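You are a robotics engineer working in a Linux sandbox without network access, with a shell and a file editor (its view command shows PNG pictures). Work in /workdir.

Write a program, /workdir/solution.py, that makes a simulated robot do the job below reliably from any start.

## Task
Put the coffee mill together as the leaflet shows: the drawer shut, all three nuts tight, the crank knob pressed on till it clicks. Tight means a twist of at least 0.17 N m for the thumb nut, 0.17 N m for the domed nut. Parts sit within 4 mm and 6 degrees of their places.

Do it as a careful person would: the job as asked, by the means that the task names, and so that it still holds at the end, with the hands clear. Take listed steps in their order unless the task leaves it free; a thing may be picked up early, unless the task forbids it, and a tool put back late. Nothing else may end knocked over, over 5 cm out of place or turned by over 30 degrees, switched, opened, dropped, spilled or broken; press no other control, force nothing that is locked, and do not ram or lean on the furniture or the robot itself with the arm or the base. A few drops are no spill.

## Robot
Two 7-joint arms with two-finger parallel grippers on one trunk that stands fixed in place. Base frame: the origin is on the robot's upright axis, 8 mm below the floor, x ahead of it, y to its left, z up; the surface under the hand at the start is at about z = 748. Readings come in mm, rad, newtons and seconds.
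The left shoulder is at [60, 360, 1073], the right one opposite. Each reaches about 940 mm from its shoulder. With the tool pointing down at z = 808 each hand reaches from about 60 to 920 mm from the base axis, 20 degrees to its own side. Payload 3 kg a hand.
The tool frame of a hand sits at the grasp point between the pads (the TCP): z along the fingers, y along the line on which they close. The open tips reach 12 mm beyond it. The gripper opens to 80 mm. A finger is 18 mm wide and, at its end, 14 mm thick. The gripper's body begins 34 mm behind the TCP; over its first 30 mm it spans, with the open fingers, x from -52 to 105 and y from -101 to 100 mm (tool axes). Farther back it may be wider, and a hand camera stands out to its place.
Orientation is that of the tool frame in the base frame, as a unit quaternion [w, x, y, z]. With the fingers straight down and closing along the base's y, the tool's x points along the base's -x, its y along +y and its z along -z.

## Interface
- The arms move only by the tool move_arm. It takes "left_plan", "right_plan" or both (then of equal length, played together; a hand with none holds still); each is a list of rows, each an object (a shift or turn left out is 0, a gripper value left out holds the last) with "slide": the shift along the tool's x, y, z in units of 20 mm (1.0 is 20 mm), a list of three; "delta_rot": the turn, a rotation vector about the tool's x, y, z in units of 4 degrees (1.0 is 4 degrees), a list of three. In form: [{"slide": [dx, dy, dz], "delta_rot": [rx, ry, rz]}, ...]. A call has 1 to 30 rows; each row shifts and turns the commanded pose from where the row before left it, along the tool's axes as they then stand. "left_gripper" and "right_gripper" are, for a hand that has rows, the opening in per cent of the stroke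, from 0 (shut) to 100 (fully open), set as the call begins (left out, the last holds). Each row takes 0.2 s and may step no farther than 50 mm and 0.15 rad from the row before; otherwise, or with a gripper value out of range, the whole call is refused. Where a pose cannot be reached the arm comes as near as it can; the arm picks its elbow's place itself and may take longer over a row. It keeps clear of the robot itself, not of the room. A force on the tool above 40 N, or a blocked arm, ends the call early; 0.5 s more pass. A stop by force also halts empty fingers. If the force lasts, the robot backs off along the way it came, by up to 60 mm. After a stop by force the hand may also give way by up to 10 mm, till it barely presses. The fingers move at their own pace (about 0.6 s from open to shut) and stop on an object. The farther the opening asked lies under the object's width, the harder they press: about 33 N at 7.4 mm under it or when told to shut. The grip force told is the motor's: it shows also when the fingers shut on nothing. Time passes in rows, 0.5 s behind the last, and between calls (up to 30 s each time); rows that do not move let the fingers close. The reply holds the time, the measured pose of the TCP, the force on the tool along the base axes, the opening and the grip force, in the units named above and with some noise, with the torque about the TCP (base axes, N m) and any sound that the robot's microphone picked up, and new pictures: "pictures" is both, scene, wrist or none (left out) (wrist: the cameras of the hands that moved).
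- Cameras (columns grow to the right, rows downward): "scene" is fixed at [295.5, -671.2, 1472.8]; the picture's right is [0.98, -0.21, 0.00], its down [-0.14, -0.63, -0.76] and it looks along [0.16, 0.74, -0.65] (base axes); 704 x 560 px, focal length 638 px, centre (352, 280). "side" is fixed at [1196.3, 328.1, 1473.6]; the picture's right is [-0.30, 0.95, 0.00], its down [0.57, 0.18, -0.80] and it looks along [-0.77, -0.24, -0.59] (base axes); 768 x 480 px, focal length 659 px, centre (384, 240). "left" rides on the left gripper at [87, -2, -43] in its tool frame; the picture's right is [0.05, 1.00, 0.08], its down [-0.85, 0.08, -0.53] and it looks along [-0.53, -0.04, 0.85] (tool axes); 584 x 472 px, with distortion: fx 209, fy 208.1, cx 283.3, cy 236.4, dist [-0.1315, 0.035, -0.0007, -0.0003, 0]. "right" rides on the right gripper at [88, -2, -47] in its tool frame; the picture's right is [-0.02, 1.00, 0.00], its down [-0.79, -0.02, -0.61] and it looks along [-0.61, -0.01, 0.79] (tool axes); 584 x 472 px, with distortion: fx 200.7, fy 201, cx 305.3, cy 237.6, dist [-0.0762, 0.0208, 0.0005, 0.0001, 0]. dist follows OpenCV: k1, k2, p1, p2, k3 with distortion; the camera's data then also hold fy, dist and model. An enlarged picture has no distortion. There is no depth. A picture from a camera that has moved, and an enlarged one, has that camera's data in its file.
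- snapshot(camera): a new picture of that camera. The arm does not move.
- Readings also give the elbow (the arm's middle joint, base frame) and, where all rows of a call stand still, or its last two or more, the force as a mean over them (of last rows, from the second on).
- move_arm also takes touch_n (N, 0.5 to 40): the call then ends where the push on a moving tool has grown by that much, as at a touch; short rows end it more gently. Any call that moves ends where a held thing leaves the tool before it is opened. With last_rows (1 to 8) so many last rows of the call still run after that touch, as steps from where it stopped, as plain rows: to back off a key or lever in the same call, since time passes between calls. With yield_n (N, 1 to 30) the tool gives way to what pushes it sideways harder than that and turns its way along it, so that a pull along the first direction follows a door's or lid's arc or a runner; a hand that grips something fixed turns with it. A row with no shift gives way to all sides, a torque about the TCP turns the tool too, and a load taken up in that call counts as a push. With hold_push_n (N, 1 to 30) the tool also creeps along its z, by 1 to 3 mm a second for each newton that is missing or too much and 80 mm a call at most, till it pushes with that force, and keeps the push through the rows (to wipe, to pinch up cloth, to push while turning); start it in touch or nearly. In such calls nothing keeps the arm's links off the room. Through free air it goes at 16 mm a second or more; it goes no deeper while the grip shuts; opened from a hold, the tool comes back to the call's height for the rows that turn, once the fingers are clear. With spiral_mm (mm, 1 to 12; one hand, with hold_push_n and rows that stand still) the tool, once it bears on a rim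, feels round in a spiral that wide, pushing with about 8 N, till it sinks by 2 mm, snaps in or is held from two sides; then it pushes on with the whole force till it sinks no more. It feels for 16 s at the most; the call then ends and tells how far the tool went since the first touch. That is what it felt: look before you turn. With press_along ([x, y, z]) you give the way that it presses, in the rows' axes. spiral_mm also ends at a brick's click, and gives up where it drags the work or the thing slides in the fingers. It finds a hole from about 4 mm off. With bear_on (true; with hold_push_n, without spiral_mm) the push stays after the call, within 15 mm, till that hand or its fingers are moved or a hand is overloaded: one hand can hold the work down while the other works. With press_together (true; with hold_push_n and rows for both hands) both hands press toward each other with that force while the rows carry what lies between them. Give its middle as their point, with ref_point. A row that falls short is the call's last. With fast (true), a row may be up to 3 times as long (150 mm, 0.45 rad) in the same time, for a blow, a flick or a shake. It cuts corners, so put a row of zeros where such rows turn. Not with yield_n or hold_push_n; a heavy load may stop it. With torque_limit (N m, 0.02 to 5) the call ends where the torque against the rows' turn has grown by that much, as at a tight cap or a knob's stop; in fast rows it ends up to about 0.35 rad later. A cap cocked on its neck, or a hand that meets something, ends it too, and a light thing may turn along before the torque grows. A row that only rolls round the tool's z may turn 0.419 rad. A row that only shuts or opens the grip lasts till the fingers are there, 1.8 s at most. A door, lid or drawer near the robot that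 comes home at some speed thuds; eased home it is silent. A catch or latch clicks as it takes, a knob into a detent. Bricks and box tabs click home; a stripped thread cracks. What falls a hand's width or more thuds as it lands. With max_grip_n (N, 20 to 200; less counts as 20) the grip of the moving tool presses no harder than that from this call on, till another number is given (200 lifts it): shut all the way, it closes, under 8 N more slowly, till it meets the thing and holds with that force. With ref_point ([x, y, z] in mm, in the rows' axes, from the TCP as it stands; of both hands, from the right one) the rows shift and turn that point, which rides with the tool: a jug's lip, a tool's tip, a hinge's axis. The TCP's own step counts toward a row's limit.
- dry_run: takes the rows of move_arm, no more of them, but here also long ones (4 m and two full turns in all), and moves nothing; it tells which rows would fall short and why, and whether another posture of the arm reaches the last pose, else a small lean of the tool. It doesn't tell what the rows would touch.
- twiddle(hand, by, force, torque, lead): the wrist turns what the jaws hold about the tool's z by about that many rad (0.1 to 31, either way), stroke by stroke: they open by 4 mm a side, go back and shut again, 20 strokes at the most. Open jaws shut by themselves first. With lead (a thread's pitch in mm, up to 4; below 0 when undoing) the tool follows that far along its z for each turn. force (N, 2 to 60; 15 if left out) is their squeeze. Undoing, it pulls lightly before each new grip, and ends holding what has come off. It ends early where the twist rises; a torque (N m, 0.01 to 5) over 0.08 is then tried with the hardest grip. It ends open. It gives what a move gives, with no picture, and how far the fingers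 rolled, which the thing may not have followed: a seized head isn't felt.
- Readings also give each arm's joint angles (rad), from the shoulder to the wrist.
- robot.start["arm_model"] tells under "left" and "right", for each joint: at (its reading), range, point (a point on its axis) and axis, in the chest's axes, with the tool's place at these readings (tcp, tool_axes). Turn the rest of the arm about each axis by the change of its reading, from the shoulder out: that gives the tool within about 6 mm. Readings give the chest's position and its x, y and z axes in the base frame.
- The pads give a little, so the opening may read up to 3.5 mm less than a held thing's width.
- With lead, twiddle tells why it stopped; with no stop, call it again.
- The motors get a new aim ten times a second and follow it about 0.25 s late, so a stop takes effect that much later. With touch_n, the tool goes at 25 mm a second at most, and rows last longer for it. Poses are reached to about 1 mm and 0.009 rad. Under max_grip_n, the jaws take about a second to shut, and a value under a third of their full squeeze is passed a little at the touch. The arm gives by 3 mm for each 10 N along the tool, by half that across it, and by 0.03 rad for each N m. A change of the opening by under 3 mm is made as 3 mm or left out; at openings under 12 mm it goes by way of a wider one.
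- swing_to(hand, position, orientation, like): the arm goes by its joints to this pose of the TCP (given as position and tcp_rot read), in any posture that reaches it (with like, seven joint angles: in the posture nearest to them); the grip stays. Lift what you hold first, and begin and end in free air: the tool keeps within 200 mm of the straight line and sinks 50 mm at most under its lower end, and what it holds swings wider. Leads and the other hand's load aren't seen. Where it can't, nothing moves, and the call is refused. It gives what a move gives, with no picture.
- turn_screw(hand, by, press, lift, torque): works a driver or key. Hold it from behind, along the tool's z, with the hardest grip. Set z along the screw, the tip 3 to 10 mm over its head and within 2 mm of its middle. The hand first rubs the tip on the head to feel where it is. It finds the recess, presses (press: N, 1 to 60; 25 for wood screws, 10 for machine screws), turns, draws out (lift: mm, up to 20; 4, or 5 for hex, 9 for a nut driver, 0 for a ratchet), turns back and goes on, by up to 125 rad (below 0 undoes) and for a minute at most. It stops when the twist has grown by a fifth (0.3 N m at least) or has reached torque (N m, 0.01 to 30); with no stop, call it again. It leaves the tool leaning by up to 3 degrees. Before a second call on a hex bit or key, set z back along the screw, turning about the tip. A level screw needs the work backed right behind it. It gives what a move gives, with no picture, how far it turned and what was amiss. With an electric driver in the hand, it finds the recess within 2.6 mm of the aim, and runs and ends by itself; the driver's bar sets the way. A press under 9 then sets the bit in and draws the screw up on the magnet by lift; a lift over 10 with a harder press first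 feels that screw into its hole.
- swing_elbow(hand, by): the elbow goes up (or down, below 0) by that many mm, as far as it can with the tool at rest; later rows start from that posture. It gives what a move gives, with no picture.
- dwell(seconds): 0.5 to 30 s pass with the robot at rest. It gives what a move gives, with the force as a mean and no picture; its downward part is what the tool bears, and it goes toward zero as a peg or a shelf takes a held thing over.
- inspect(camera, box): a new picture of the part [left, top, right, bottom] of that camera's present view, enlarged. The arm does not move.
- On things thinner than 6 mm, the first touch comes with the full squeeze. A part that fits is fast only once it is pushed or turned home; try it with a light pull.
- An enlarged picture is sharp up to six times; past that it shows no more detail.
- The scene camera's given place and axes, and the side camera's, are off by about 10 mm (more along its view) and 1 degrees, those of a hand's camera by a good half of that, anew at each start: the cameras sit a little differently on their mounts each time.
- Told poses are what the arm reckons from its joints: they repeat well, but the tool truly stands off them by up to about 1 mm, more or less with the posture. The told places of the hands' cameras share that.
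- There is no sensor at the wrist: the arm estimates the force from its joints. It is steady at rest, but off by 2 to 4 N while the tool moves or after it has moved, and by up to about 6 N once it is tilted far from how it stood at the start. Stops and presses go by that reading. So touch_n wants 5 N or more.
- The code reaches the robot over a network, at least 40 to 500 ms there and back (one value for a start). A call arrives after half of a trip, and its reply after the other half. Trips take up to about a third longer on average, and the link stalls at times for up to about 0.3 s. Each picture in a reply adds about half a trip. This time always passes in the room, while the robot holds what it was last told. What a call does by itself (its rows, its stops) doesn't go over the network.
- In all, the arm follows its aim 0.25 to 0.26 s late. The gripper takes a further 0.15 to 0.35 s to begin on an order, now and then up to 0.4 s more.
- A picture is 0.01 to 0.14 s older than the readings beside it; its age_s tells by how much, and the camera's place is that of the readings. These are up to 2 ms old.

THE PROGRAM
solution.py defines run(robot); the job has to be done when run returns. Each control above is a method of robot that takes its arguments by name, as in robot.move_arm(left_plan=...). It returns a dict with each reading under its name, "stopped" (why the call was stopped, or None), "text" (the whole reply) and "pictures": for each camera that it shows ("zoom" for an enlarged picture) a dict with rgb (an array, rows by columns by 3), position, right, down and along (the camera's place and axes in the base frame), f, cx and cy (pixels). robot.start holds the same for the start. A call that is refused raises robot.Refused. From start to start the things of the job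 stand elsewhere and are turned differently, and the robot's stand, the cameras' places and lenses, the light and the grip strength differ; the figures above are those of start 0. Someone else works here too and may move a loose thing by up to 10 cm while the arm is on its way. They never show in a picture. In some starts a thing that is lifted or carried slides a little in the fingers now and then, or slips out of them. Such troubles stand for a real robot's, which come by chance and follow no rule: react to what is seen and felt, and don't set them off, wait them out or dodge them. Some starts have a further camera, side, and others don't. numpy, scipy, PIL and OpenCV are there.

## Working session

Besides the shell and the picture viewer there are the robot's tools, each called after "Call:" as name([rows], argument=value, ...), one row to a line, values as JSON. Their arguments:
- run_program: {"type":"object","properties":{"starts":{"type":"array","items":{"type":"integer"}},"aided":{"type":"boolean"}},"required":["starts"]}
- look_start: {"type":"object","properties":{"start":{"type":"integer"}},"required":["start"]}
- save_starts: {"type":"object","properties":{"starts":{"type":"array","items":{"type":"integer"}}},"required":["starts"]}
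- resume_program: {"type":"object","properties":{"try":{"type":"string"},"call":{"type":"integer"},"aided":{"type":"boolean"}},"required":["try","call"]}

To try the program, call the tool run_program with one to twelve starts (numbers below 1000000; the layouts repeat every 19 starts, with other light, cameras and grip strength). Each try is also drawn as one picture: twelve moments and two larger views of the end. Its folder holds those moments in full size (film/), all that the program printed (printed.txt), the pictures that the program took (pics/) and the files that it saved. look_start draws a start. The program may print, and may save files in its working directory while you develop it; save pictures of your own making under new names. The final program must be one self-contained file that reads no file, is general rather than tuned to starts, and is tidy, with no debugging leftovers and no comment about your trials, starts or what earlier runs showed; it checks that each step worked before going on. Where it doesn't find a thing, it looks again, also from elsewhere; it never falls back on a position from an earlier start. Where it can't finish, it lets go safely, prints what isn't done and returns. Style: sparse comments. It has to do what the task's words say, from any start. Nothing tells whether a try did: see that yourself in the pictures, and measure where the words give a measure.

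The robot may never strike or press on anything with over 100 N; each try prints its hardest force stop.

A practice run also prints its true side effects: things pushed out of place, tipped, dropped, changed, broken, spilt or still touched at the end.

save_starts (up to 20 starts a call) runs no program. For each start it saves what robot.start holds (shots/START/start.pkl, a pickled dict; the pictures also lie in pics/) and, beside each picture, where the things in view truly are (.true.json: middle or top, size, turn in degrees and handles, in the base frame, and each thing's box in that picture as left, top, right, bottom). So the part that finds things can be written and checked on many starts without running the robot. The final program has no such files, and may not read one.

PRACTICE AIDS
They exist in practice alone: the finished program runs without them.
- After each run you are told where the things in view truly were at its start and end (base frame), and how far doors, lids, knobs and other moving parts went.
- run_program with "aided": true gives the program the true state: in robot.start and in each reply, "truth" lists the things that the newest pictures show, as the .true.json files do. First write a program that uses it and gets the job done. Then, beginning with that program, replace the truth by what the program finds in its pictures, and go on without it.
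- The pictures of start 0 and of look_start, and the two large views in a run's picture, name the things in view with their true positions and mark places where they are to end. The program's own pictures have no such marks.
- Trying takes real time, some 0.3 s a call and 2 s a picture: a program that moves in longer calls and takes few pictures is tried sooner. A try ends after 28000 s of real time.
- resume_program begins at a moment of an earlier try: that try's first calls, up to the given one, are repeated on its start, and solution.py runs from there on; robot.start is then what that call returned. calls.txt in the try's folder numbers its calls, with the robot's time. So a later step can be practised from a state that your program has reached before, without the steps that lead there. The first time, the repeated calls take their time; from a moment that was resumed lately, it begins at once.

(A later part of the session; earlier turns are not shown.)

```bash
cd /workdir && cat src/a_geom.py src/b_vision.py
```

```text
from collections import namedtuple

import cv2
import numpy as np
from scipy.spatial import cKDTree
from scipy.spatial.transform import Rotation

EX, EY, EZ = np.eye(3)
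norm = np.linalg.norm


# ---------------------------------------------------------------- poses

def rot(vector):
    return cv2.Rodrigues(np.asarray(vector, float))[0]


def rotvec(R):
    return Rotation.from_matrix(R[:3, :3]).as_rotvec()


def pose(p=(0, 0, 0), R=None):
    T = np.eye(4)
    T[:3, 3] = p
    if R is not None:
        T[:3, :3] = R[:3, :3]
    return T


def shift(x=0.0, y=0.0, z=0.0):
    return pose((x, y, z))


def turn(axis, degrees):
    return pose(R=rot(np.asarray(axis) * np.radians(degrees)))


def inv(T):
    return pose(-T[:3, :3].T @ T[:3, 3], T[:3, :3].T)


def apply(T, points):
    return np.asarray(points, float) @ T[:3, :3].T + T[:3, 3]


def unit(v):
    return v / np.maximum(norm(v, axis=-1, keepdims=True), 1e-12)


def wrap(degrees, period=360.0):
    return (degrees + period / 2) % period - period / 2


def yaw_of(T):
    return np.degrees(np.arctan2(T[1, 0], T[0, 0]))


def angle(a, b):
    return np.degrees(np.arccos(np.clip(unit(a) @ unit(b), -1, 1)))


def nudge(T, d):
    """T shifted by d[:3] and turned about its own origin by d[3:] (degrees), in base axes."""
    return pose(T[:3, 3] + d[:3], rot(np.radians(d[3:6])) @ T[:3, :3])


# ---------------------------------------------------------------- meshes

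class Mesh:
    """Triangles, and the edges between them that can show in a picture."""

    def __init__(self, vertices, triangles):
        self.V, self.F = np.asarray(vertices, float), np.asarray(triangles, int)
        self.sketches, self._edges, self._cloud = {}, None, None

    def __add__(self, other):
        return Mesh(np.vstack([self.V, other.V]), np.vstack([self.F, other.F + len(self.V)]))

    def moved(self, T):
        return Mesh(apply(T, self.V), self.F)

    def scaled(self, factor):
        return Mesh(self.V * factor, self.F)

    def box(self, margin=0.0):
        return np.c_[self.V.min(0) - margin, self.V.max(0) + margin].reshape(1, 6)

    def corners(self, margin=0.0):
        return block(*self.box(margin)[0]).V

    def cloud(self):
        """Points spread over the surface."""
        if self._cloud is None:
            spacing = np.clip(np.ptp(self.V, axis=0).max() / 32, 3.0, 12.0)
            points = [self.V]
            for a, b, c in self.V[self.F]:
                n = int(max(norm(b - a), norm(c - a), norm(c - b)) / spacing) + 1
                i, j = np.triu_indices(n + 1)
                points.append(a + np.outer(i / n, b - a) + np.outer((j - i) / n, c - a))
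            points = np.vstack(points)
            self._cloud = points[np.unique(np.round(points / spacing), axis=0, return_index=True)[1]]
        return self._cloud

    def edges(self):
        if self._edges is None:
            a, b, c = self.V[self.F].transpose(1, 0, 2)
            normals = unit(np.cross(b - a, c - a))
            pairs = np.sort(np.vstack([self.F[:, [0, 1]], self.F[:, [1, 2]], self.F[:, [2, 0]]]), axis=1)
            order = np.lexsort(pairs.T)
            pairs, face = pairs[order], order % len(self.F)
            twin = np.flatnonzero((pairs[1:] == pairs[:-1]).all(1))
            n1, n2 = normals[face[twin]], normals[face[twin + 1]]
            bend = (n1 * n2).sum(1)
            keep = bend < 0.99999
            self._edges = pairs[twin][keep], n1[keep], n2[keep], bend[keep] < 0.6
        return self._edges


def loft(rings, closed=False):
    """A solid through rings of equally many points; a closed one has a bore instead of caps."""
    n, k = len(rings[0]), len(rings)
    i = np.arange(n)
    j = (i + 1) % n
    V, F = list(rings), []
    for lo in range(k if closed else k - 1):
        a, b = lo * n, (lo + 1) % k * n
        F += [np.c_[a + i, a + j, b + j], np.c_[a + i, b + j, b + i]]
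    if not closed:
        V += [rings[0].mean(0)[None], rings[-1].mean(0)[None]]
        F += [np.c_[0 * i + k * n, j, i], np.c_[0 * i + k * n + 1, (k - 1) * n + i, (k - 1) * n + j]]
    return Mesh(np.vstack(V), np.vstack(F))


def circle(r, z, n=36, phase=0.0):
    a = (np.arange(n) + phase) * 2 * np.pi / n
    return np.c_[r * np.cos(a), r * np.sin(a), np.full(n, float(z))]


def lathe(*profile, closed=False, n=36):
    return loft([circle(r, z, n) for r, z in profile], closed)


def oblong(x0, x1, y0, y1, z):
    return np.array([[x1, y1, z], [x0, y1, z], [x0, y0, z], [x1, y0, z]], float)


def block(x0, x1, y0, y1, z0, z1):
    return loft([oblong(x0, x1, y0, y1, z0), oblong(x0, x1, y0, y1, z1)])


def frame(a, b, z, n=32):
    """n points round a rectangle of half sizes a and b, in step with those of a circle."""
    p = circle(1.0, z, n)
    p[:, :2] *= [a, b] / np.abs(p[:, :2]).max(1, keepdims=True)
    return p


def holed_plate(a, b, r, z0, z1):
    return loft([frame(a, b, z0), frame(a, b, z1), circle(r, z1, 32), circle(r, z0, 32)], closed=True)


# ---------------------------------------------------------------- pictures

class View:
    """An undistorted picture and the pose of its camera."""

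    def __init__(self, picture, blockers=()):
        self.rgb = np.asarray(picture['rgb'])
        self.f, self.centre = picture['f'], np.array([picture['cx'], picture['cy']]) - 0.5
        self.T = camera_pose(picture)
        self.size = np.array(self.rgb.shape[1::-1])
        self.blockers = list(blockers)
        self.source = self.seen = self._slopes = None

    @property
    def eye(self):
        return self.T[:3, 3]

    def project(self, points, T=None):
        T = self.T if T is None else T
        X = (points - T[:3, 3]) @ T[:3, :3]
        return self.centre + self.f * X[..., :2] / np.maximum(X[..., 2:], 1.0)

    def rays(self, pixels):
        d = (np.asarray(pixels, float) - self.centre) / self.f
        return np.concatenate([d, np.ones_like(d[..., :1])], -1) @ self.T[:3, :3].T

    def on_level(self, pixels, z):
        d = self.rays(pixels)
        return self.eye + d * (z - self.eye[2]) / np.minimum(d[..., 2:], -1e-3)

    def inside(self, pixels, margin=3):
        within = ((pixels > margin) & (pixels < self.size - 1 - margin)).all(-1)
        return within if self.seen is None else within & (sample(self.seen, pixels) > 0)

    def per_mm(self, point):
        return self.f / max((point - self.eye) @ self.T[:3, 2], 1.0)

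    def slopes(self):
        if self._slopes is None:
            image = cv2.GaussianBlur(self.rgb.astype(np.float32), (0, 0), 1.0)
            self._slopes = [np.int16(cv2.Sobel(image, -1, 1, 0, scale=8)), np.int16(cv2.Sobel(image, -1, 0, 1, scale=8)),
                            np.int16(64 * (cv2.GaussianBlur(image.mean(2), (0, 0), 5.0) + 25.0))]
        return self._slopes

    def slope(self, pixels, normals):
        """Colour change across the given directions, and the local brightness."""
        gx, gy, level = (np.float32(sample(image, pixels)) for image in self.slopes())
        g = gx * normals[..., :1].astype(np.float32) + gy * normals[..., 1:].astype(np.float32)
        return np.sqrt((g * g).sum(-1)), level


def camera_pose(picture):
    u, _, vt = np.linalg.svd(np.array([picture['right'], picture['down'], picture['along']], float).T)
    return pose(picture['position'], u @ vt)


def sample(image, pixels):
    flat = np.asarray(pixels, np.float32).reshape(-1, 2)
    grid = np.zeros((len(flat) // 1024 + 1, 1024, 2), np.float32)
    grid.reshape(-1, 2)[:len(flat)] = flat
    out = cv2.remap(image, grid, None, cv2.INTER_LINEAR, borderMode=cv2.BORDER_REPLICATE)
    return out.reshape(-1, *image.shape[2:])[:len(flat)].reshape(pixels.shape[:-1] + image.shape[2:])


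def mosaic(tiles, bounds, f=640.0):
    """Pictures taken from one place, joined into one that looks straight down and takes in the bounds."""
    R = turn(EX, 180)[:3, :3]
    corners = (bounds - tiles[0].eye) @ R
    corners = f * corners[:, :2] / corners[:, 2:]
    lo = np.floor(corners.min(0))
    w, h = (corners.max(0) - lo).astype(int)
    view = View({'rgb': np.zeros((h, w, 3), np.uint8), 'f': f, 'cx': -lo[0], 'cy': -lo[1], 'position': tiles[0].eye,
                 'right': R[:, 0], 'down': R[:, 1], 'along': R[:, 2]})
    total, weight = np.zeros((h, w, 3), np.float32), np.zeros((h, w), np.float32)
    square = np.array([[-100, -100], [100, -100], [100, 100], [-100, 100]])
    for tile in tiles:
        pixels = tile.size / 2 + square
        H = cv2.getPerspectiveTransform(np.float32(pixels), np.float32(view.project(tile.eye + 300 * tile.rays(pixels))))
        inset = np.minimum.outer(*(np.minimum(np.arange(n), np.arange(n)[::-1]) for n in tile.size[::-1]))
        share = cv2.warpPerspective(np.float32(np.maximum(inset - 2, 0)), H, (w, h))
        total += cv2.warpPerspective(cv2.GaussianBlur(tile.rgb, (0, 0), 0.6), H, (w, h)) * share[..., None]
        weight += share
    view.rgb[:] = total / np.maximum(weight, 1e-6)[..., None]
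    view.seen = cv2.erode(np.uint8(weight > 0) & ~silhouette(view, tiles[0].blockers), np.ones((9, 9)), borderValue=0)
    return view


def silhouette(view, solids):
    mask = np.zeros(view.size[::-1], np.uint8)
    for mesh, T in solids:
        for triangle in np.int32(np.clip(view.project(apply(T, mesh.V)), -3e4, 3e4).round())[mesh.F]:
            cv2.fillConvexPoly(mask, triangle, 1)
    return mask


def hidden(points, eye, solids):
    """Which points lie behind one of the solids, given as (mesh, pose)."""
    d = points - eye
    reach = norm(d, axis=1)
    d = (d / reach[:, None]).astype(np.float32)
    out = np.zeros(len(points), bool)
    for mesh, T in solids:
        a, b, c = (apply(T, mesh.V) - eye)[mesh.F].transpose(1, 0, 2)
        n = np.cross(b - a, c - a)
        level = (n * a).sum(1)
        front = level < 0
        a, b, c, n, level = a[front], b[front], c[front], n[front], level[front]
        within = np.ones((len(d), len(a)), bool)
        for p, q in ((a, b), (b, c), (c, a)):
            within &= d @ unit(np.cross(q, p)).T.astype(np.float32) > -1e-7
        i, j = np.nonzero(within)
        depth = level[j] / np.minimum((d[i] * n[j]).sum(1), -1e-9)
        out[i[(depth > 0) & (depth < reach[i] - 0.4)]] = True
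    return out


def outline(mesh, T, view, others=(), spacing=4.0, most=500):
    """Points on the edges of a mesh that show in a view, and their directions, in the mesh's frame."""
    pairs, n1, n2, sharp = mesh.edges()
    sight = apply(inv(T), view.eye) - mesh.V[pairs[:, 0]]
    f1, f2 = (n1 * sight).sum(1) > 0, (n2 * sight).sum(1) > 0
    pairs = pairs[(f1 != f2) | (sharp & f1)]
    ends = view.project(apply(T, mesh.V))[pairs]
    run = np.r_[0, np.cumsum(np.minimum(norm(ends[:, 1] - ends[:, 0], axis=1), 3000))]
    at = np.arange(spacing / 2, run[-1], spacing)
    k = np.searchsorted(run, at) - 1
    part = ((at - run[k]) / (run[k + 1] - run[k]))[:, None]
    a, b = mesh.V[pairs[k, 0]], mesh.V[pairs[k, 1]]
    points = a + part * (b - a)
    world = apply(T, points)
    keep = np.flatnonzero(view.inside(view.project(world)))
    keep = keep[::len(keep) // (2 * most) + 1]
    keep = keep[~hidden(world[keep], view.eye, [(mesh, T), *others])]
    outline.last = pairs[k][keep], part[keep]  #DEV
    return points[keep], unit(b - a)[keep]


def edge_normals(view, points, directions):
    pixels = view.project(points)
    t = unit(view.project(points + 0.1 * directions) - pixels)
    return pixels, np.stack([-t[..., 1], t[..., 0]], -1)


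def saturate(contrast):
    return contrast ** 2 / (contrast ** 2 + 0.035 ** 2)


class Match:
    """The picture's edges near the outline of a mesh: up to four for each outline point."""

    def __init__(self, mesh, T, view, others, reach):
        self.view = view
        self.points, directions = outline(mesh, T, view, others)
        self.source = outline.last  #DEV
        self.pixels, self.normals = edge_normals(view, apply(T, self.points), directions @ T[:3, :3].T)
        steps = np.arange(-np.ceil(reach) - 2, np.ceil(reach) + 2.1, 0.5)
        n = self.normals[:, None]
        line = self.pixels[:, None] + n * steps[:, None]
        along = n[..., ::-1] * [1.5, -1.5]
        g, level = np.mean([view.slope(line + k * along, n) for k in (-1, 0, 1)], 0)
        lo, mid, hi = g[:, :-2], g[:, 1:-1], g[:, 2:]
        contrast = np.where((mid > lo) & (mid >= hi) & view.inside(line[:, 1:-1], 1), mid / level[:, 1:-1], 0)
        place = steps[1:-1] + 0.25 * (hi - lo) / np.maximum(2 * mid - lo - hi, 1e-6) * (contrast > 0)
        best = np.argsort(-contrast, axis=1)[:, :4]
        self.offsets = np.take_along_axis(place, best, 1)
        contrast = np.take_along_axis(contrast, best, 1)
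        self.strength = saturate(contrast) * np.sqrt(contrast / (contrast[:, :1] + 1e-6))

    def across(self, pixels):
        return ((pixels - self.pixels) * self.normals).sum(1)

    def pull(self, at, sigma):
        gap = self.offsets - at[:, None]
        w = self.strength * np.exp(-0.5 * (gap / sigma) ** 2)
        total = w.sum(1)
        return (w * gap).sum(1) / (total + 1e-9), total / (total + 0.25)


def settle(matches, place, x, prior, sigmas):
    """Moves the parameters x so that the outlines, at place(x) across their edges, meet the picture's edges."""
    for sigma in sigmas:
        at = place(x)
        flat = np.concatenate(at)
        J = np.array([(np.concatenate(place(x + 1e-2 * e)) - flat) / 1e-2 for e in np.eye(len(x))]).T
        splits = np.cumsum([len(a) for a in at])[:-1]
        dx = np.zeros(len(x))
        for _ in range(6):
            pulls = [m.pull(a, sigma) for m, a in zip(matches, np.split(flat + J @ dx, splits))]
            gap, w = (np.concatenate(v) for v in zip(*pulls))
            JW = J.T * w / (3 * sigma) ** 2
            dx += np.linalg.solve(JW @ J + np.diag(prior ** -2.0), JW @ gap - (x + dx) / prior ** 2)
        x = x + dx
    return x


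def fit(mesh, T, views, prior, reach, others=(), axes=None):
    """The pose near T at which a mesh meets the edges in the views, and the share of its outline found there.

    prior: how far it may be off, as shifts (mm) and turns (degrees) along the given axes.
    reach: how far from its outline edges are sought at first (mm).
    """
    axes = np.eye(3) if axes is None else axes[:3, :3]
    x, prior = np.zeros(6), np.maximum(np.asarray(prior, float), 1e-3)
    reach = max(reach * np.mean([v.per_mm(apply(T, mesh.V.mean(0))) for v in views]), 4.0)

    def posed(x):
        return nudge(T, np.r_[axes @ x[:3], axes @ x[3:]])

    def place(x):
        return [m.across(m.view.project(apply(posed(x), m.points))) for m in matches]

    for r in np.geomspace(reach, 3.0, 2 + int(np.log2(reach / 3.0) * 1.3)):
        matches = [Match(mesh, posed(x), v, [*others, *v.blockers], r) for v in views]
        x = settle(matches, place, x, prior, [r / 2, r / 3.2])
    found = np.concatenate([m.pull(a, 1.2)[1] for m, a in zip(matches, place(x))])
    quality = found.sum() / (len(found) + 10)
    trace_fit(mesh, T, posed(x), views, others, quality)  #DEV
    return posed(x), quality


class EdgeMap:
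    """For a view that looks straight down: how well each place shows an edge of each of eight directions."""
    SEEN = 1024

    def __init__(self, view):
        self.view, self.open = view, view.seen[::2, ::2].copy()
        gx, gy, level = map(np.float32, view.slopes())
        xx, yy, xy = (gx * gx).sum(2), (gy * gy).sum(2), (gx * gy).sum(2)
        strength = 15.49 * saturate(np.sqrt(xx + yy) / level)
        c, s = (xx - yy) / (xx + yy + 1), 2 * xy / (xx + yy + 1)
        self.layers = [cv2.dilate(np.uint8(strength * np.maximum(c * np.cos(a) + s * np.sin(a), 0) ** 2 + 0.5),
                                  np.ones((2, 2)))[::2, ::2].copy() for a in np.float32(np.arange(8) * np.pi / 4)]

    def cover(self, solid):
        self.open &= ~cv2.dilate(silhouette(self.view, [solid]), np.ones((9, 9)))[::2, ::2]

    def spread(self, pixels):
        discs = [cv2.getStructuringElement(cv2.MORPH_ELLIPSE, (2 * round(pixels * k / 2) + 1,) * 2) for k in (0.5, 1.1)]
        return np.array([(sum(cv2.dilate(layer * self.open, d) for d in discs) // 2 + np.uint16(self.SEEN)) * self.open
                         for layer in self.layers])


def sketch(mesh, sight):
    """Up to 60 points of a mesh's outline as it shows from about that direction."""
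    key = tuple(np.round(unit(sight) * 3.5))
    if key not in mesh.sketches:
        along, size = -unit(np.array(key) + 0.01), norm(np.ptp(mesh.V, axis=0))
        right = unit(np.cross(along, [0.8, 0.6, 0.01]))
        view = View({'rgb': np.zeros((400, 400, 0)), 'f': 2000, 'cx': 200, 'cy': 200, 'right': right, 'along': along,
                     'down': np.cross(along, right), 'position': mesh.corners().mean(0) - 6 * size * along})
        points, directions = outline(mesh, np.eye(4), view, most=120)
        some = np.linspace(0, len(points) - 1, 60).astype(int)
        mesh.sketches[key] = points[some], directions[some]
    return mesh.sketches[key]


def search(mesh, stances, maps, area, step, count):
    """The likeliest poses of a mesh, as (score, pose): each of the stances, shifted over the area (x0, x1, y0, y1)."""
    middle = mesh.corners().mean(0)
    layers = [m.spread(step * m.view.per_mm(apply(stances[0], middle))) for m in maps]
    offsets = np.arange(-80, 80, step)
    found = []
    for x, y in np.mgrid[area[0] + 80:area[1] + 80:160, area[2] + 80:area[3] + 80:160].reshape(2, -1).T:
        near = apply(shift(x, y) @ stances[0], middle) + oblong(-70, 70, -70, 70, 0)
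        useful = [(m.view, layer) for m, layer in zip(maps, layers) if m.view.inside(m.view.project(near)).any()]
        for T in shift(x, y) @ np.array(stances if useful else []).reshape(-1, 4, 4):
            total = seen = 0
            for view, layer in useful:
                points, directions = sketch(mesh, apply(inv(T), view.eye) - middle)
                points = apply(T, points)
                pixels, normals = edge_normals(view, points, directions @ T[:3, :3].T)
                way = np.round(np.arctan2(normals[:, 1], normals[:, 0]) * 8 / np.pi).astype(int) % 8
                moves = np.outer(view.f / (view.eye[2] - points[:, 2]), offsets)
                _, h, w = layer.shape
                columns = np.clip((pixels[:, :1] + moves + 1.5) // 2, 0, w - 1).astype(int)
                rows = np.clip((pixels[:, 1:] - moves + 1.5) // 2, 0, h - 1).astype(int)
                sums = layer.take(((way[:, None] * h + rows) * w)[:, None] + columns[..., None]).sum(0, np.uint16)
                total, seen = total + sums % EdgeMap.SEEN, seen + sums // EdgeMap.SEEN
            score = np.float32(total / 15 / (np.maximum(seen, 42) + 6))
            peaks = np.argwhere((score > 0.2) & (score >= cv2.dilate(score, np.ones((9, 9)))))
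            for i, j in sorted(peaks, key=lambda p: -score[p[0], p[1]])[:3]:
                found.append((score[i, j], shift(offsets[i], offsets[j]) @ T))
    best = []
    for score, T in sorted(found, key=lambda f: -f[0]):
        if all(norm(apply(T - other, mesh.corners()), axis=1).max() > 4 * step for _, other in best):
            best.append((score, T))
            if len(best) == count:
                break
    return best
```

```bash
cd /workdir && cat src/c_parts.py
```

```text
# ---------------------------------------------------------------- the mill (nominal mm; each start has its own scale)

CASE_TOP, CASE_FRONT, CASE_FLOOR = 95.0, 56.9, 11.6
STUD_X, STUD_SHOULDER, STUD_TOP = 59.1, 143.4, 162.0
LID_KNOB_Y, CRANK_PIN_X, REST_TOP = 30.45, 85.9, 13.3


def segment(r, y, z, n=25):
    a = np.linspace(np.arcsin(y / r), np.pi - np.arcsin(y / r), n)
    return np.c_[r * np.cos(a), r * np.sin(a), np.full(n, z)]


def cog(z):
    a = np.radians(np.arange(12)[:, None] * 30 + np.array([-9.0, -5.5, 5.5, 9.0])).ravel()
    r = np.tile([19.05, 17.65, 17.65, 19.05], 12)
    return np.c_[r * np.cos(a), r * np.sin(a), np.full(48, z)]


def case_mesh():
    def face(a, z0, z1, y):
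        return np.array([[a, y, z1], [a, y, z0], [-a, y, z0], [-a, y, z1]])

    stud = lathe((5.24, CASE_TOP), (5.24, STUD_SHOULDER), (2.85, STUD_SHOULDER), (2.85, 160.5), (1.9, STUD_TOP), n=20)
    walls = loft([face(40.66, 11.42, 53.46, 48), face(40.66, 11.42, 53.46, -CASE_FRONT),
                  face(64.5, 11.41, 84.25, -CASE_FRONT), face(64.5, 11.41, 84.25, CASE_FRONT)])
    return (block(-73.8, 73.8, -66.3, 66.3, 0.9, 11.4) + walls + holed_plate(72.2, 62.65, 23.4, 84.25, CASE_TOP)
            + block(-23.85, 23.85, -CASE_FRONT - 0.1, -CASE_FRONT, 63.6, 76.6)
            + stud.moved(shift(STUD_X)) + stud.moved(shift(-STUD_X)))


def part_meshes():
    hole, rail = lathe((3.43, -0.02), (3.43, 7.27), n=24), block(-3.7, 3.7, -46, 46, 4, REST_TOP)
    return {
        'case': case_mesh(),
        'drawer': loft([oblong(-39.9, 39.9, 0, 101, 0), oblong(-39.9, 39.9, 0, 101, 41.2),
                        oblong(-37.2, 37.2, 2, 97.4, 41.2), oblong(-37.2, 37.2, 2, 97.4, 3)])
        + block(-45, 45, -7.8, 0, 0.6, 46)
        + lathe((4.1, 7.8), (4.1, 19.5), (9.55, 19.5), (9.55, 27.6), n=24).moved(shift(z=23.8) @ turn(EX, 90)),
        'ring': lathe((22.88, 0.2), (22.88, 21.4), (26.7, 21.4), (26.7, 31.8), (17.9, 31.8), (17.9, 0.2), closed=True),
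        'spindle': lathe((2.4, 0), (2.4, 7.3), (15.3, 7.3), (15.3, 13.5), (6.5, 41.3), (4.73, 41.3), (4.73, 110.6), n=24)
        + block(-3.15, 3.15, -3.15, 3.15, 110.6, 128.6) + lathe((2.83, 128.6), (2.83, 138.5), (1.85, 140), n=20),
        'hopper': lathe((30.47, 0.5), (30.47, 13.5), (49.5, 38.45), (49.5, 47.5), (46.6, 47.5), (46.6, 39.5),
                        (25.86, 11.2), (27.2, 10.6), (27.2, 0.5), closed=True, n=60),
        'bridge': block(-70.45, 70.45, -10.4, 10.4, 0, 7.25) + lathe((5.2, -0.02), (5.2, 7.27), n=24)
        + hole.moved(shift(STUD_X)) + hole.moved(shift(-STUD_X)),
        'thumb nut': lathe((7.5, 0), (7.5, 2.9), (11.8, 2.9), (11.8, 12), (9.5, 12.65), (4, 12.65), (3.2, 11.88))
        + lathe((3.2, 11), (3.2, 11.9)),
        'lid': loft([segment(45.55, 12.35, 0), segment(45.55, 12.35, 6.05)])
        + loft([segment(50.8, 11.6, 6.05), segment(50.8, 11.6, 8.45)])
        + lathe((4.66, 8.45), (4.66, 11.3), (6.65, 13.3), (6.65, 22.3), (5.15, 23.8), n=24).moved(shift(y=LID_KNOB_Y)),
        'sleeve': lathe((8.6, 0), (8.6, 12.65), (5.5, 12.65), (5.2, 0), closed=True),
        'setting ring': loft([cog(0), cog(7.4)]) + block(-3.5, 3.5, -3.5, 3.5, -0.02, 7.42),
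        'crank': block(-10.32, 10.32, -10.32, 10.32, 0, 10.6) + block(-3.62, 3.62, -3.62, 3.62, -0.02, 10.62)
        + block(10.32, 93.3, -6.55, 6.55, 0.9, 6.4)
        + lathe((3.8, 6.4), (3.8, 23.7), (2.8, 24.7), n=20).moved(shift(CRANK_PIN_X)),
        'domed nut': lathe((7.47, 0), (7.47, 3.15), (10.9, 3.15), (10.9, 12.25), (7.5, 12.65), (7.5, 15.15),
                           (3.65, 18.55)),
        'knob': lathe((4.6, 12), (4.6, 0), (10.43, 0), (10.43, 17.73))
        + lathe((10.5, 17.73), (15.07, 23.7), (15.07, 34.2), (12.7, 37.55), (6.2, 39.9)),
        'rest': block(-66.5, 66.5, -47, 47, 0, 4) + rail.moved(shift(40.5)) + rail.moved(shift(-40.5)),
        'holder': block(-28.6, 28.6, -28.6, 28.6, 0, 5) + lathe((22.9, 5), (22.9, 22.7), (16.5, 22.7), (16.5, 10.5)),
    }


def leaflet_meshes(width):
    """The lower rim of the leaning leaflet, by which it is found, and the room that it takes up."""
    a = width / 2
    bars = block(-a, a, 0, 2, 0, 1), block(-a, 2 - a, 2, 130, 0, 1), block(a - 2, a, 2, 130, 0, 1)
    solid = loft([oblong(-a - 10, a + 10, 0, 0.95 * a, 0), oblong(-a - 10, a + 10, 0.93 * a, 0.95 * a, 1.29 * a)])
    return [bar.moved(turn(EX, 54)) for bar in bars], solid


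ROUND = 24
TURNS = {'case': 1, 'drawer': 1, 'spindle': 4, 'bridge': 2, 'lid': 1, 'setting ring': 4, 'crank': 1,
         'rest': 2, 'holder': 4}
# the ways in which a part can lie, other than upright
TIPPED = {
    'drawer': [turn(EY, 90), turn(EY, -90), turn(EY, 180)],
    'ring': [turn(EY, 79.8), turn(EY, 180)],
    'spindle': [turn(EY, 95.7)],
    'hopper': [turn(EY, 63.4), turn(EY, 180)],
    'bridge': [turn(EX, 90)],
    'thumb nut': [turn(EY, 90), turn(EY, 180)],
    'lid': [turn(EX, 132), turn(EX, -134.5)],
    'sleeve': [turn(EY, 90)],
    'setting ring': [turn(EY, 90)],
    'crank': [turn(EX, 90), turn(EX, -90), turn(EY, 190.2)],
    'domed nut': [turn(EY, 90), turn(EY, 139)],
    'knob': [turn(EY, 78.9), turn(EY, 180)],
    'holder': [turn(EY, 180)],
}
# the ranges of log(red / green), log(green / blue) and log(brightness)
BRASS, STEEL = ((-0.1, 0.7, 3.3), (0.55, 3.0, 5.1)), ((-0.2, -0.15, 4.0), (0.3, 0.42, 5.5))
IRON, WOOD = ((-0.5, -0.25, 2.0), (0.35, 0.45, 3.8)), ((0.05, 0.15, 3.5), (0.55, 1.2, 5.3))
STUFF = {'ring': STEEL, 'spindle': STEEL, 'sleeve': STEEL, 'bridge': IRON, 'crank': IRON, 'lid': BRASS, 'thumb nut': BRASS,
         'setting ring': BRASS, 'domed nut': BRASS, 'hopper': ((0.6, -0.3, 2.8), (2.2, 1.6, 4.5))}
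LOOK_ALIKE = {'thumb nut': 'domed nut', 'domed nut': 'thumb nut'}

# seat: the part's pose on the case; depth: its way in from the first contact; release: how far short of the seat the
# hand lets it go; slack: how far short it may come to rest; play: how far it may be turned while feeling for its way in
Fitting = namedtuple('Fitting', 'kind seat depth release slack play host', defaults=(0.0, 2.2, 0.0, None))
LEAFLET = [
    Fitting('drawer', shift(0, -CASE_FRONT, CASE_FLOOR), 101.0, release=42.0, slack=50.0),
    Fitting('ring', shift(z=74.5), 20.5),
    Fitting('spindle', shift(z=54.2), 52.0),
    Fitting('hopper', shift(z=CASE_TOP), 10.4),
    Fitting('bridge', shift(z=STUD_SHOULDER), 50.5, release=8.0, play=1.0, host='spindle'),
    Fitting('thumb nut', shift(STUD_X, 0, 150.8), 11.7, slack=8.8),
    Fitting('thumb nut', shift(-STUD_X, 0, 150.8), 11.7, slack=8.8),
    Fitting('lid', shift(z=136.4), 14.0, play=1.5),
    Fitting('lid', shift(z=136.4) @ turn(EZ, 180), 14.0, play=1.5),
    Fitting('sleeve', shift(z=150.8), 43.2, host='spindle'),
    Fitting('setting ring', shift(z=164.8), 29.2, play=7.0, host='spindle'),
    Fitting('crank', shift(z=172.2), 21.8, play=7.0, host='spindle'),
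    Fitting('domed nut', shift(z=182.8), 11.2, slack=8.8, host='spindle'),
    Fitting('knob', shift(CRANK_PIN_X, 0, 178.6), 18.3, slack=12.0, host='crank'),
]

# G: the tool's pose in the part's frame; exact: whether the part can be fitted from this grip
Grip = namedtuple('Grip', 'G width cost exact')


def part_grips(scale):
    def grips(point, width, yaws=(0,), exact=15, roll=0, cost=0.0, pitches=(0, -15, 15, -26, 26, -36, 36, -45, 45)):
        return [Grip(pose(np.array(point) * scale) @ turn(EX, roll) @ turn(EZ, yaw) @ turn(EY, pitch) @ DOWN,
                     width * scale, cost, abs(pitch) <= exact) for pitch in pitches for yaw in yaws]

    both, round_about, never = (0, 180), range(0, 360, 30), -1
    return {
        'case': [g for y in (-42.5, 42.5) for g in grips((0, y, 92), 41.3, both, pitches=(0,))],
        'drawer': grips((0, -23.5, 27.2), 18, (90,), 0) + grips((0, -23.5, 27.2), 18, (-90,), never)
        + [g for x in (-38.5, 38.5) for g in grips((x, 40, 38), 2.7, (90, -90), never, cost=1.0)],
        'ring': grips((0, 0, 35.5), 52.6),
        'spindle': grips((0, 0, 123), 6.4, exact=26),
        'hopper': grips((0, 44.8, 35.5), 4.6, both, roll=-33),
        'bridge': grips((0, 0, 14.5), 20.7, exact=0),
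        'thumb nut': grips((0, 0, 15), 22),
        'lid': grips((0, LID_KNOB_Y, 24.5), 12, round_about),
        'sleeve': grips((0, 0, 14.2), 16),
        'setting ring': grips((0, 0, 13.6), 37.3, (0, 30, 60), 0),
        'crank': grips((0, 0, 14.5), 20.6, both, 0) + grips((35, 0, 14), 13.1, both, never, cost=1.0)
        + grips((CRANK_PIN_X, 0, 21), 6, round_about, never, cost=3.0),
        'domed nut': grips((0, 0, 15.5), 21),
        'knob': grips((0, 0, 31), 29.3, pitches=(0, -15, 15)) + grips((-2.5, 0, 31.5), 29.3, exact=42, pitches=(-42,))
        + [g for x in (-1, 1) for g in grips((3 * x, 0, 29.5), 29.3, exact=never, pitches=(79 * x, 59 * x, 99 * x))]
        + grips((0, 7, 20), 39.3, both, never, -90, 2.0, (0,)),
    }
```

```bash
cd /workdir && cat src/d_arm.py src/e_bench.py
```

```text
# ---------------------------------------------------------------- arms

DOWN = pose(R=np.diag([-1.0, 1.0, -1.0]))
TIP, SPAN = 12.0, 712.0
STILL = {'slide': [0.0, 0.0, 0.0]}
WRIST_BOX = np.array([[-70, 88, -120, 120, -70, 62]])
FOREARM_BOX = np.array([[-300, 0, -120, 120, -58, 58]])


class Trouble(Exception):
    """A step did not work; the things named with it may no longer be where they were."""

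    def __init__(self, message, *things):
        super().__init__(message)
        self.things = things


def hand_boxes(width):
    """The hand as boxes (x0, x1, y0, y1, z0, z1) in the tool frame."""
    w = width / 2
    finger = np.array([[-5.5, 5.5, w, w + 13.8, 9, TIP], [-8.8, 8.8, w, w + 14.2, -5, 9.5],
                       [-9.5, 9.5, w + 7, w + 22, -12, -5], [-10, 10, w + 12, w + 29, -19, -12],
                       [-10.5, 10.5, w + 15, w + 36, -35, -19]])
    other = finger[:, [0, 1, 3, 2, 4, 5]] * [1, 1, -1, -1, 1, 1]
    body = [[-21, 21, -102, 102, -56, -34], [-27, 27, -103, 103, -76, -56], [-33, 33, -112, 112, -130, -76],
            [-53, -20, -19, 19, -90, -36], [70, 110, -20, 18, -82, -38], [30, 80, -9, 7, -104, -62],
            [-62, 62, -85, 85, -165, -110], [-55, 55, -55, 55, -260, -165]]
    return np.vstack([finger, other, body])


def pads_mesh(width):
    def face(y):
        half = np.array([[5.4, y, 12.25], [7.7, y, 10.9], [8.77, y, 8.5], [8.77, y, -5.2]])
        return np.vstack([half, half[::-1] * [-1, 1, 1]])

    pad = loft([face(width / 2), face(width / 2 + 9.45)])
    return pad + pad.moved(turn(EZ, 180))


def hand_mesh(width):
    """What the hand hides from its own camera, with a little to spare."""
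    w = width / 2 - 0.25
    finger = (loft([oblong(-11, 11, w + 17, w + 42, -36), oblong(-11, 11, w + 19, w + 39, -24),
                    oblong(-9.5, 9.5, w + 7, w + 17, -5)]) + block(-9.2, 9.2, w, w + 15, -5.8, 11))
    return finger + finger.moved(turn(EZ, 180)) + block(-19, 22, -104, 104, -100, -32.5)


def tool_pose(p, yaw, lean=(0.0, 0.0, 0.0)):
    return pose(p, rot(lean)) @ turn(EZ, yaw) @ DOWN


def lean_and_yaw(T):
    down = -T[:3, 2]
    lean = unit(np.cross(EZ, down)) * np.radians(angle(EZ, down))
    return lean, yaw_of(pose(R=rot(-lean)) @ T @ DOWN)


def drawn_back(T, way):
    """The tool's pose moved upward in the plane of the pads."""
    return pose(way * unit(EZ - T[2, 1] * T[:3, 1])) @ T


def between(A, B, step, step_turn=0.13):
    """Poses along the straight way from A (left out) to B."""
    d, r = B[:3, 3] - A[:3, 3], rotvec(B[:3, :3] @ A[:3, :3].T)
    n = int(max(1, np.ceil(norm(d) / step), np.ceil(norm(r) / step_turn)))
    return [pose(A[:3, 3] + d * t, rot(r * t) @ A[:3, :3]) for t in np.arange(1, n + 1) / n]


class Arm:
    def __init__(self, robot, side):
        self.robot, self.side = robot, side
        self.sign = 1 if side == 'left' else -1
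        model = robot.start['arm_model'][side]
        self.chest = pose(robot.start['chest position'], np.array(robot.start['chest axes']).T)
        self.q_at, self.limits = np.array(model['at']), np.array(model['range'])
        self.pivots, self.axes = np.array(model['point']), unit(np.array(model['axis']))
        self.tool_at = pose(model['tcp'], np.array(model['tool_axes']).T)
        self.shoulder = apply(self.chest, self.pivots[0])
        # what the told poses are off by: in base axes, in the tool's and in the camera's
        self.drift = self.offset = self.mount = np.eye(4)
        self.read(robot.start)
        self.aim = self.T
        self.lens = robot.start['pictures'].get(side) or robot.snapshot(camera=side)['pictures'][side]
        self.bracket = inv(self.T) @ camera_pose(self.lens)
        self.load = self.grip = self.hold = self.bias = None

    def read(self, reply):
        w, x, y, z = reply[self.side + '_tcp_rot']
        self.told = pose(reply[self.side + '_position'], Rotation.from_quat([x, y, z, w]).as_matrix())
        self.q = np.array(reply[self.side + '_joint angles'])
        self.elbow = np.array(reply[self.side + '_elbow'])
        self.force = np.array(reply[self.side + '_ft_force'])
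        self.torque = np.array(reply[self.side + '_torque'])
        self.width = reply[self.side + '_grip_width']
        self.squeeze = reply[self.side + '_finger_force']
        self.stopped, self.text = reply['stopped'], reply['text']
        trace_reply(self, reply)  #DEV

    @property
    def T(self):
        return self.drift @ self.told @ self.offset

    @property
    def camera(self):
        """The camera's pose in the tool frame."""
        return inv(self.offset) @ self.bracket @ self.mount

    def chain(self, q):
        T, pivots, axes = self.chest, [], []
        for pivot, axis, a in zip(self.pivots, self.axes, q - self.q_at):
            pivots.append(apply(T, pivot))
            axes.append(T[:3, :3] @ axis)
            R = rot(axis * a)
            T = T @ pose(pivot - R @ pivot, R)
        return T @ self.tool_at, np.array(pivots), np.array(axes)

    def bearing(self, p):
        return np.degrees(np.arctan2(p[1] - self.shoulder[1], p[0] - self.shoulder[0]))

    def easy_yaw(self, p):
        """The hand's yaw at p with the last joint in the middle of its range."""
        return self.bearing(p) + self.sign * np.degrees(self.limits[6].mean())

    def twist(self, T):
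        return wrap(lean_and_yaw(T)[1] - self.easy_yaw(apply(T, [0, 0, -200])))

    def wrist(self, T):
        """The wrist's frame with the tool at T: x toward the hand, z as the tool's."""
        flange, z = apply(T, [0, 0, -207]), T[:3, 2]
        y = unit(np.cross(z, (flange - self.shoulder) * [1, 1, 0]))
        return pose(flange, np.c_[np.cross(y, z), y, z]) @ shift(-88)

    def bulk(self, T, opening):
        """The hand, the wrist and the forearm, as (boxes, pose)."""
        wrist = self.wrist(T)
        back = self.shoulder - wrist[:3, 3]
        bend = np.arccos(np.clip((393 ** 2 + back @ back - 327 ** 2) / (2 * 393 * norm(back)), -1, 1))
        rise = 90 - angle(back, EZ) + np.degrees(bend)
        forearm = pose(wrist[:3, 3]) @ turn(EZ, self.bearing(wrist[:3, 3])) @ turn(EY, rise)
        return [(hand_boxes(opening), T), (WRIST_BOX, wrist), (FOREARM_BOX, forearm)]

    def strain(self, T):
        """How awkward it is to hold the tool at T; infinite where it is plainly out of reach."""
        flange = apply(T, [0, 0, -207]) - self.shoulder
        ahead = flange * [1, 1, 0]
        wrist = flange - 88 * unit(ahead - (ahead @ T[:3, 2]) * T[:3, 2])
        span, twist, lean = norm(wrist), abs(self.twist(T)), angle(-T[:3, 2], EZ)
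        if not 235 < span < SPAN or norm(wrist[:2]) < 200 or twist > 140 or lean > 53:
            return np.inf
        return (twist / 100) ** 4 + ((span - 460) / 215) ** 8 + lean / 8

    def drawn_in(self, T, spare=5.0):
        """T moved level toward the shoulder as far as the arm needs to reach it."""
        wrist = self.wrist(T)[:3, 3] - self.shoulder
        excess = norm(wrist[:2]) - np.sqrt(max((SPAN - spare) ** 2 - wrist[2] ** 2, 0))
        return pose(-max(excess, 0) * unit(wrist * [1, 1, 0])) @ T

    def posture(self, T):
        """Joint angles, elbow up and well inside their ranges, that reach T; None if there are none."""
        q = np.array([-self.sign * np.radians(self.bearing(T[:3, 3])), 0.4, 0, 1.9, 0, 0.85,
                      self.limits[6].mean() + self.sign * np.radians(self.twist(T))])
        ease = np.array([1, 1, 0.25, 1, 1, 1, 1])
        for _ in range(25):
            at, pivots, axes = self.chain(q)
            error = np.r_[(T[:3, 3] - at[:3, 3]) / 300, cv2.Rodrigues(T[:3, :3] @ at[:3, :3].T)[0].ravel()]
            if norm(error) < 3e-3:
                spare = np.minimum(q - self.limits[:, 0], self.limits[:, 1] - q)
                return q if (spare > [0.15, 0.1, 0.15, 0.12, 0.2, 0.2, 0.3]).all() and q[3] > 0.65 else None
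            J = np.vstack([np.cross(axes, at[:3, 3] - pivots).T / 300, axes.T]) * ease
            step = ease * (J.T @ np.linalg.solve(J @ J.T + 2e-3 * np.eye(6), error))
            q = q + step * min(1.0, 0.5 / np.abs(step).max())
        return None

    def arc(self, A, B):
        """Poses from A to B that go round the arm's column and keep the last joint inside its range."""
        def state(T):
            yaw = self.easy_yaw(apply(T, [0, 0, -200])) + self.twist(T)
            return np.r_[self.bearing(T[:3, 3]), norm((T[:3, 3] - self.shoulder)[:2]), T[2, 3], yaw, lean_and_yaw(T)[0]]

        a, b = state(A), state(B)
        way = np.hypot(norm((b - a)[1:3]), np.radians(b[0] - a[0]) * max(a[1], b[1]))
        n = int(max(way / 36, (abs(b[3] - a[3]) + np.degrees(norm((b - a)[4:]))) / 7.5)) + 1
        column = shift(*self.shoulder[:2])
        return [tool_pose(apply(column @ turn(EZ, s[0]), [s[1], 0, s[2]]), s[3], s[4:])
                for s in np.linspace(a, b, n + 1)[1:]]

    def rows(self, rows, grip=None, **options):
        if grip is not None:
            options[self.side + '_gripper'] = float(np.clip(grip / 0.8, 0, 100))
        self.read(self.robot.move_arm(**{self.side + '_plan': rows}, **options))

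    def follow(self, poses, rest=1, **options):
        """Moves through the poses; tells whether it got to the end without a stop."""
        rows = []
        for T in poses:
            step = self.offset @ inv(self.aim) @ T @ inv(self.offset)
            step[:3, 3] = step[:3, 3].round(1)  # the robot takes shifts in tenths of a millimetre
            rows.append({'slide': (step[:3, 3] / 20).tolist(), 'delta_rot': (np.degrees(rotvec(step)) / 4).tolist()})
            self.aim = pose((self.aim @ inv(self.offset) @ step @ self.offset)[:3, 3], T)
        rows += [STILL] * rest
        for k in range(0, len(rows), 30):
            self.rows(rows[k:k + 30], **options)
            if self.stopped or 'out of reach' in self.text:
                self.aim = self.T
                return False
        return True

    def go(self, poses, **options):
        """Moves through free air."""
        if not self.follow(poses, **options) and (self.stopped or self.miss(poses[-1])[0] > 3):
            raise Trouble(f'the {self.side} arm stopped: {self.stopped or "out of reach"}')

    def move(self, T, step=30.0, **options):
        self.go(between(self.aim, T, step), **options)

    def miss(self, T):
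        return norm(T[:3, 3] - self.T[:3, 3]), np.degrees(norm(rotvec(inv(T) @ self.T)))

    def home_in(self, T, within=0.35, point=(0, 0, 0), tries=4):
        """Small corrections in free air, till a point that rides with the tool is where T puts it."""
        for k in range(tries):
            error = apply(T, point) - apply(self.T, point)
            if norm(error * [1, 1, 0.5]) < within and self.miss(T)[1] < 0.6:
                break
            self.aim = pose(error * (0.3 if k else 0.0)) @ self.T
            self.move(T)

    def touch(self, T, force=8.0, step=1.0):
        """Moves toward T; tells whether it met something on the way."""
        return not self.follow(between(self.aim, T, step), touch_n=force)

    def fingers(self, width):
        self.rows([STILL] * 2, grip=width, max_grip_n=200)

    def holds_load(self):
        return self.width > max(self.grip.width - 5, 0.4 * self.grip.width)

    def raise_elbow(self):
        aside = (self.elbow - self.shoulder) @ self.wrist(self.T)[:3, 1]
        if abs(aside) > 110:
            try:
                self.read(self.robot.swing_elbow(hand=self.side, by=250))
            except self.robot.Refused:
                return
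            print('  elbow', self.side, round(aside), round((self.elbow - self.shoulder) @ self.wrist(self.T)[:3, 1]), self.q, self.miss(self.aim))  #DEV
            self.aim = self.T

    def look(self, points):
        """An enlarged picture from the hand's camera that takes in the points."""
        lens = self.lens
        size = np.array(lens['rgb'].shape[1::-1])
        X = apply(inv(self.T @ self.camera), points)
        X = np.c_[np.clip(X[:, :2] / np.maximum(X[:, 2:], 1.0), -1.6, 1.6), np.ones(len(X))]
        K = np.array([[lens['f'], 0, lens['cx']], [0, lens.get('fy', lens['f']), lens['cy']], [0, 0, 1]])
        pixels = cv2.projectPoints(X, np.zeros(3), np.zeros(3), K, np.array(lens.get('dist', [0.0] * 5), float))[0][:, 0]
        lo, hi = np.clip([pixels.min(0), pixels.max(0)], 0, size)
        half = size / 2 * np.clip(((hi - lo) / size).max(), 1 / 6, 1)
        middle = np.clip((lo + hi) / 2, half, size - half)
        box = [int(round(v)) for v in (*(middle - half), *(middle + half))]
        reply = self.robot.inspect(camera=self.side, box=box)
        trace_picture(self, reply)  #DEV
        return self.view(reply['pictures']['zoom'], self.told, self.width)

    def view(self, picture, told, width):
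        view = View(picture, [(hand_mesh(width), self.drift @ told @ self.offset)])
        view.T, view.source = self.drift @ view.T @ self.mount, (picture, told, width)
        return view


# ---------------------------------------------------------------- what stands where

class Thing:
    def __init__(self, kind, mesh, T):
        self.kind, self.mesh, self.T = kind, mesh, T
        self.seated = False

    @property
    def solid(self):
        return self.mesh, self.T

    @property
    def middle(self):
        return self.corners().mean(0)

    def corners(self, margin=0.0):
        return apply(self.T, self.mesh.corners(margin))

    def cloud(self):
        return apply(self.T, self.mesh.cloud())

    def encloses(self, points):
        p = apply(inv(self.T), points)
        return ((p > self.mesh.V.min(0) - 0.5) & (p < self.mesh.V.max(0) + 0.5)).all(1)

    def turns(self):
        n = TURNS.get(self.kind, ROUND)
        return [turn(EZ, 360 * k / n) for k in range(n)]


def box_gap(boxes, T, points, most=30.0):
    """The least distance of the points from boxes that stand at T."""
    lo, hi = boxes[:, ::2], boxes[:, 1::2]
    p = (points - T[:3, 3]) @ T[:3, :3]
    p = p[((p > lo.min(0) - most) & (p < hi.max(0) + most)).all(1)]
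    for a, b in zip(lo, hi):
        near = p[(p[:, 2] > a[2] - most) & (p[:, 2] < b[2] + most)]
        if len(near):
            most = min(most, norm(np.maximum(np.maximum(a - near, near - b), 0), axis=1).min())
    return most


def box_floors(boxes, T):
    return T[2, 3] + np.minimum(boxes[:, ::2] * T[2, :3], boxes[:, 1::2] * T[2, :3]).sum(1)


# T: the part's pose, turned the way round that suits the grip; opening: of the fingers as they come or go
Hold = namedtuple('Hold', 'cost arm grip T opening')


class Bench:
    """The things on the table, and the ways for a hand to get at them."""

    def __init__(self, robot):
        self.robot = robot
        self.arms = [Arm(robot, 'left'), Arm(robot, 'right')]
        self.middle = np.mean([arm.T[1, 3] for arm in self.arms]) + 20
        self.table, self.things = 742.0, []
        self.case = self.site = self.ground = None
        self.set_scale(1.0)

    def set_scale(self, scale):
        self.scale, self.grips = scale, part_grips(scale)
        self.meshes = {kind: mesh.scaled(scale) for kind, mesh in part_meshes().items()}
        for thing in self.things:
            thing.mesh = self.meshes.get(thing.kind, thing.mesh)

    def sized(self, T):
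        return pose(T[:3, 3] * self.scale, T)

    def on_case(self, T):
        return self.case.T @ self.sized(T)

    def part(self, kind):
        return next(t for t in self.things if t.kind == kind)

    def loose(self):
        return [t for t in self.things if t.kind in self.grips and t not in self.mill()]

    def mill(self):
        return [self.case, *(t for t in self.things if t.seated)]

    def mill_mesh(self):
        return sum((t.mesh.moved(inv(self.case.T) @ t.T) for t in self.mill()[1:]), self.case.mesh)

    def shift_mill(self, T):
        move = T @ inv(self.case.T)
        for thing in self.mill():
            thing.T = move @ thing.T

    def cloud(self, *but):
        return np.vstack([np.zeros((0, 3))] + [t.cloud() for t in self.things if t not in but])

    def solids(self, near, *but):
        return [t.solid for t in self.things if t not in but and norm(t.middle - near) < 220]

    def room(self, arm, T, opening, cloud):
        """The gap between the arm, with its tool at T, and all else; the fingertips may come right down to the table."""
        gap = 30.0
        for boxes, at in arm.bulk(T, opening):
            floors = box_floors(boxes, at) - self.table
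            tips = (boxes[:, 4] > -13) & (floors > 0.3)
            gap = box_gap(boxes, at, cloud, min(gap, floors[~tips].min()))
        return gap

    def other(self, arm):
        return self.arms[arm is self.arms[0]]

    def berth(self, arm, p):
        """Where a hand waits while the other works at p; None if there is no such place near the table."""
        bearings = np.radians(np.arange(0, 61, 10)) * arm.sign
        places = arm.shoulder + np.c_[320 * np.cos(bearings), 320 * np.sin(bearings), 0 * bearings + 70]
        places = places[(np.abs(places[:, 1] - self.middle) < 660) | (bearings == 0)]
        gaps = np.minimum(norm((places - p)[:, :2], axis=1), 420)
        return tool_pose(places[gaps.argmax()], 0) if gaps.max() > 320 else None

    def reaches(self, arm, T):
        return self.berth(self.other(arm), T[:3, 3]) is not None and arm.posture(T) is not None

    def holds(self, thing, T, grips=None, arms=None, cloud=None):
        """For each arm and grip, the best way to have the hand on the thing when it stands at T."""
        cloud = self.cloud(thing) if cloud is None else cloud
        cloud = cloud[norm((cloud - T[:3, 3])[:, :2], axis=1) < 420]
        poses = [T @ S for S in thing.turns()]
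        for grip in self.grips[thing.kind] if grips is None else grips:
            tools = [P @ grip.G for P in poses]
            for arm in arms or self.arms:
                best = None
                for strain, k in sorted((arm.strain(tool) + 6 * abs(tool[2, 1]), k) for k, tool in enumerate(tools)):
                    if strain + grip.cost + 1 >= (best.cost if best else np.inf):
                        break
                    gap, spare = self.finger_room(arm, tools[k], grip.width, cloud)
                    cost = strain + grip.cost + 12 / np.clip(gap, 0.1, 12) + 14 / spare - 1
                    if gap > 2 and (not best or cost < best.cost) and all(self.reaches(arm, shift(z=h) @ tools[k])
                                                                          for h in (0, 110)):
                        best = Hold(cost, arm, grip, poses[k], grip.width + spare)
                if best:
                    yield best

    def finger_room(self, arm, tool, width, cloud):
        """The gap round the hand on its way to a grip, and how much wider than the grip the fingers may be."""
        for spare in (14.0, 7.0):
            low = self.room(arm, tool, width + spare, cloud)
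            gap = min(self.room(arm, drawn_back(tool, h), width + spare, cloud) for h in (4, 25)) if low > 0.8 else 0.0
            if gap > 4.5:
                break
        return gap, spare

    def travel(self, arm, T, opening=None):
        other = self.other(arm)
        berth = self.berth(other, T[:3, 3])
        if berth is None:
            raise Trouble('the hands would come too near each other')
        aside = other.sign * (other.T[1, 3] - berth[1, 3]) > -10 and norm((other.T[:3, 3] - other.shoulder)[:2]) < 345
        if not aside or other.T[2, 3] < berth[2, 3] - 10:
            self.fly(other, berth)
        self.fly(arm, T, opening)

    def fly(self, arm, T, opening=None):
        """Up, across above everything in the way, and down to T."""
        cloud = self.cloud(arm.load)
        width = max(arm.width, opening or 0)
        load = arm.load and arm.load.mesh.box()

        def gap(P):
            hand = min(self.room(arm, P, width, cloud), P[2, 3] - TIP - self.table)
            if not arm.load:
                return hand
            return min(hand, box_gap(load, P @ arm.hold, cloud), box_floors(load, P @ arm.hold)[0] - self.table + 8)

        start = arm.aim = arm.T
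        for height in np.arange(min(start[2, 3], T[2, 3], self.table + 460), self.table + 480, 20):
            a, b = (arm.drawn_in(shift(z=height - P[2, 3]) @ P) if height > P[2, 3] else P for P in (start, T))
            across = arm.arc(a, b)
            if all(gap(P) > 20 for P in [a, b, *across]):
                break
        rise = [*between(start, a, 25), a] if a is not start else []
        sink = [b, *between(b, T, 18)] if b is not T else []
        arm.go(rise + across + sink, grip=opening)
        if T[2, 3] > self.table + 200:
            arm.raise_elbow()

    def park(self):
        for arm in sorted(self.arms, key=lambda arm: arm.T[2, 3]):
            berth = self.berth(arm, self.other(arm).shoulder)
            if arm.miss(berth)[0] > 10:
                self.fly(arm, berth)

    def refit(self, thing, views, prior, reach, T=None, axes=None):
        T = thing.T if T is None else T
        return fit(thing.mesh, T, views, prior, reach, self.solids(apply(T, thing.mesh.corners().mean(0)), thing), axes)
```

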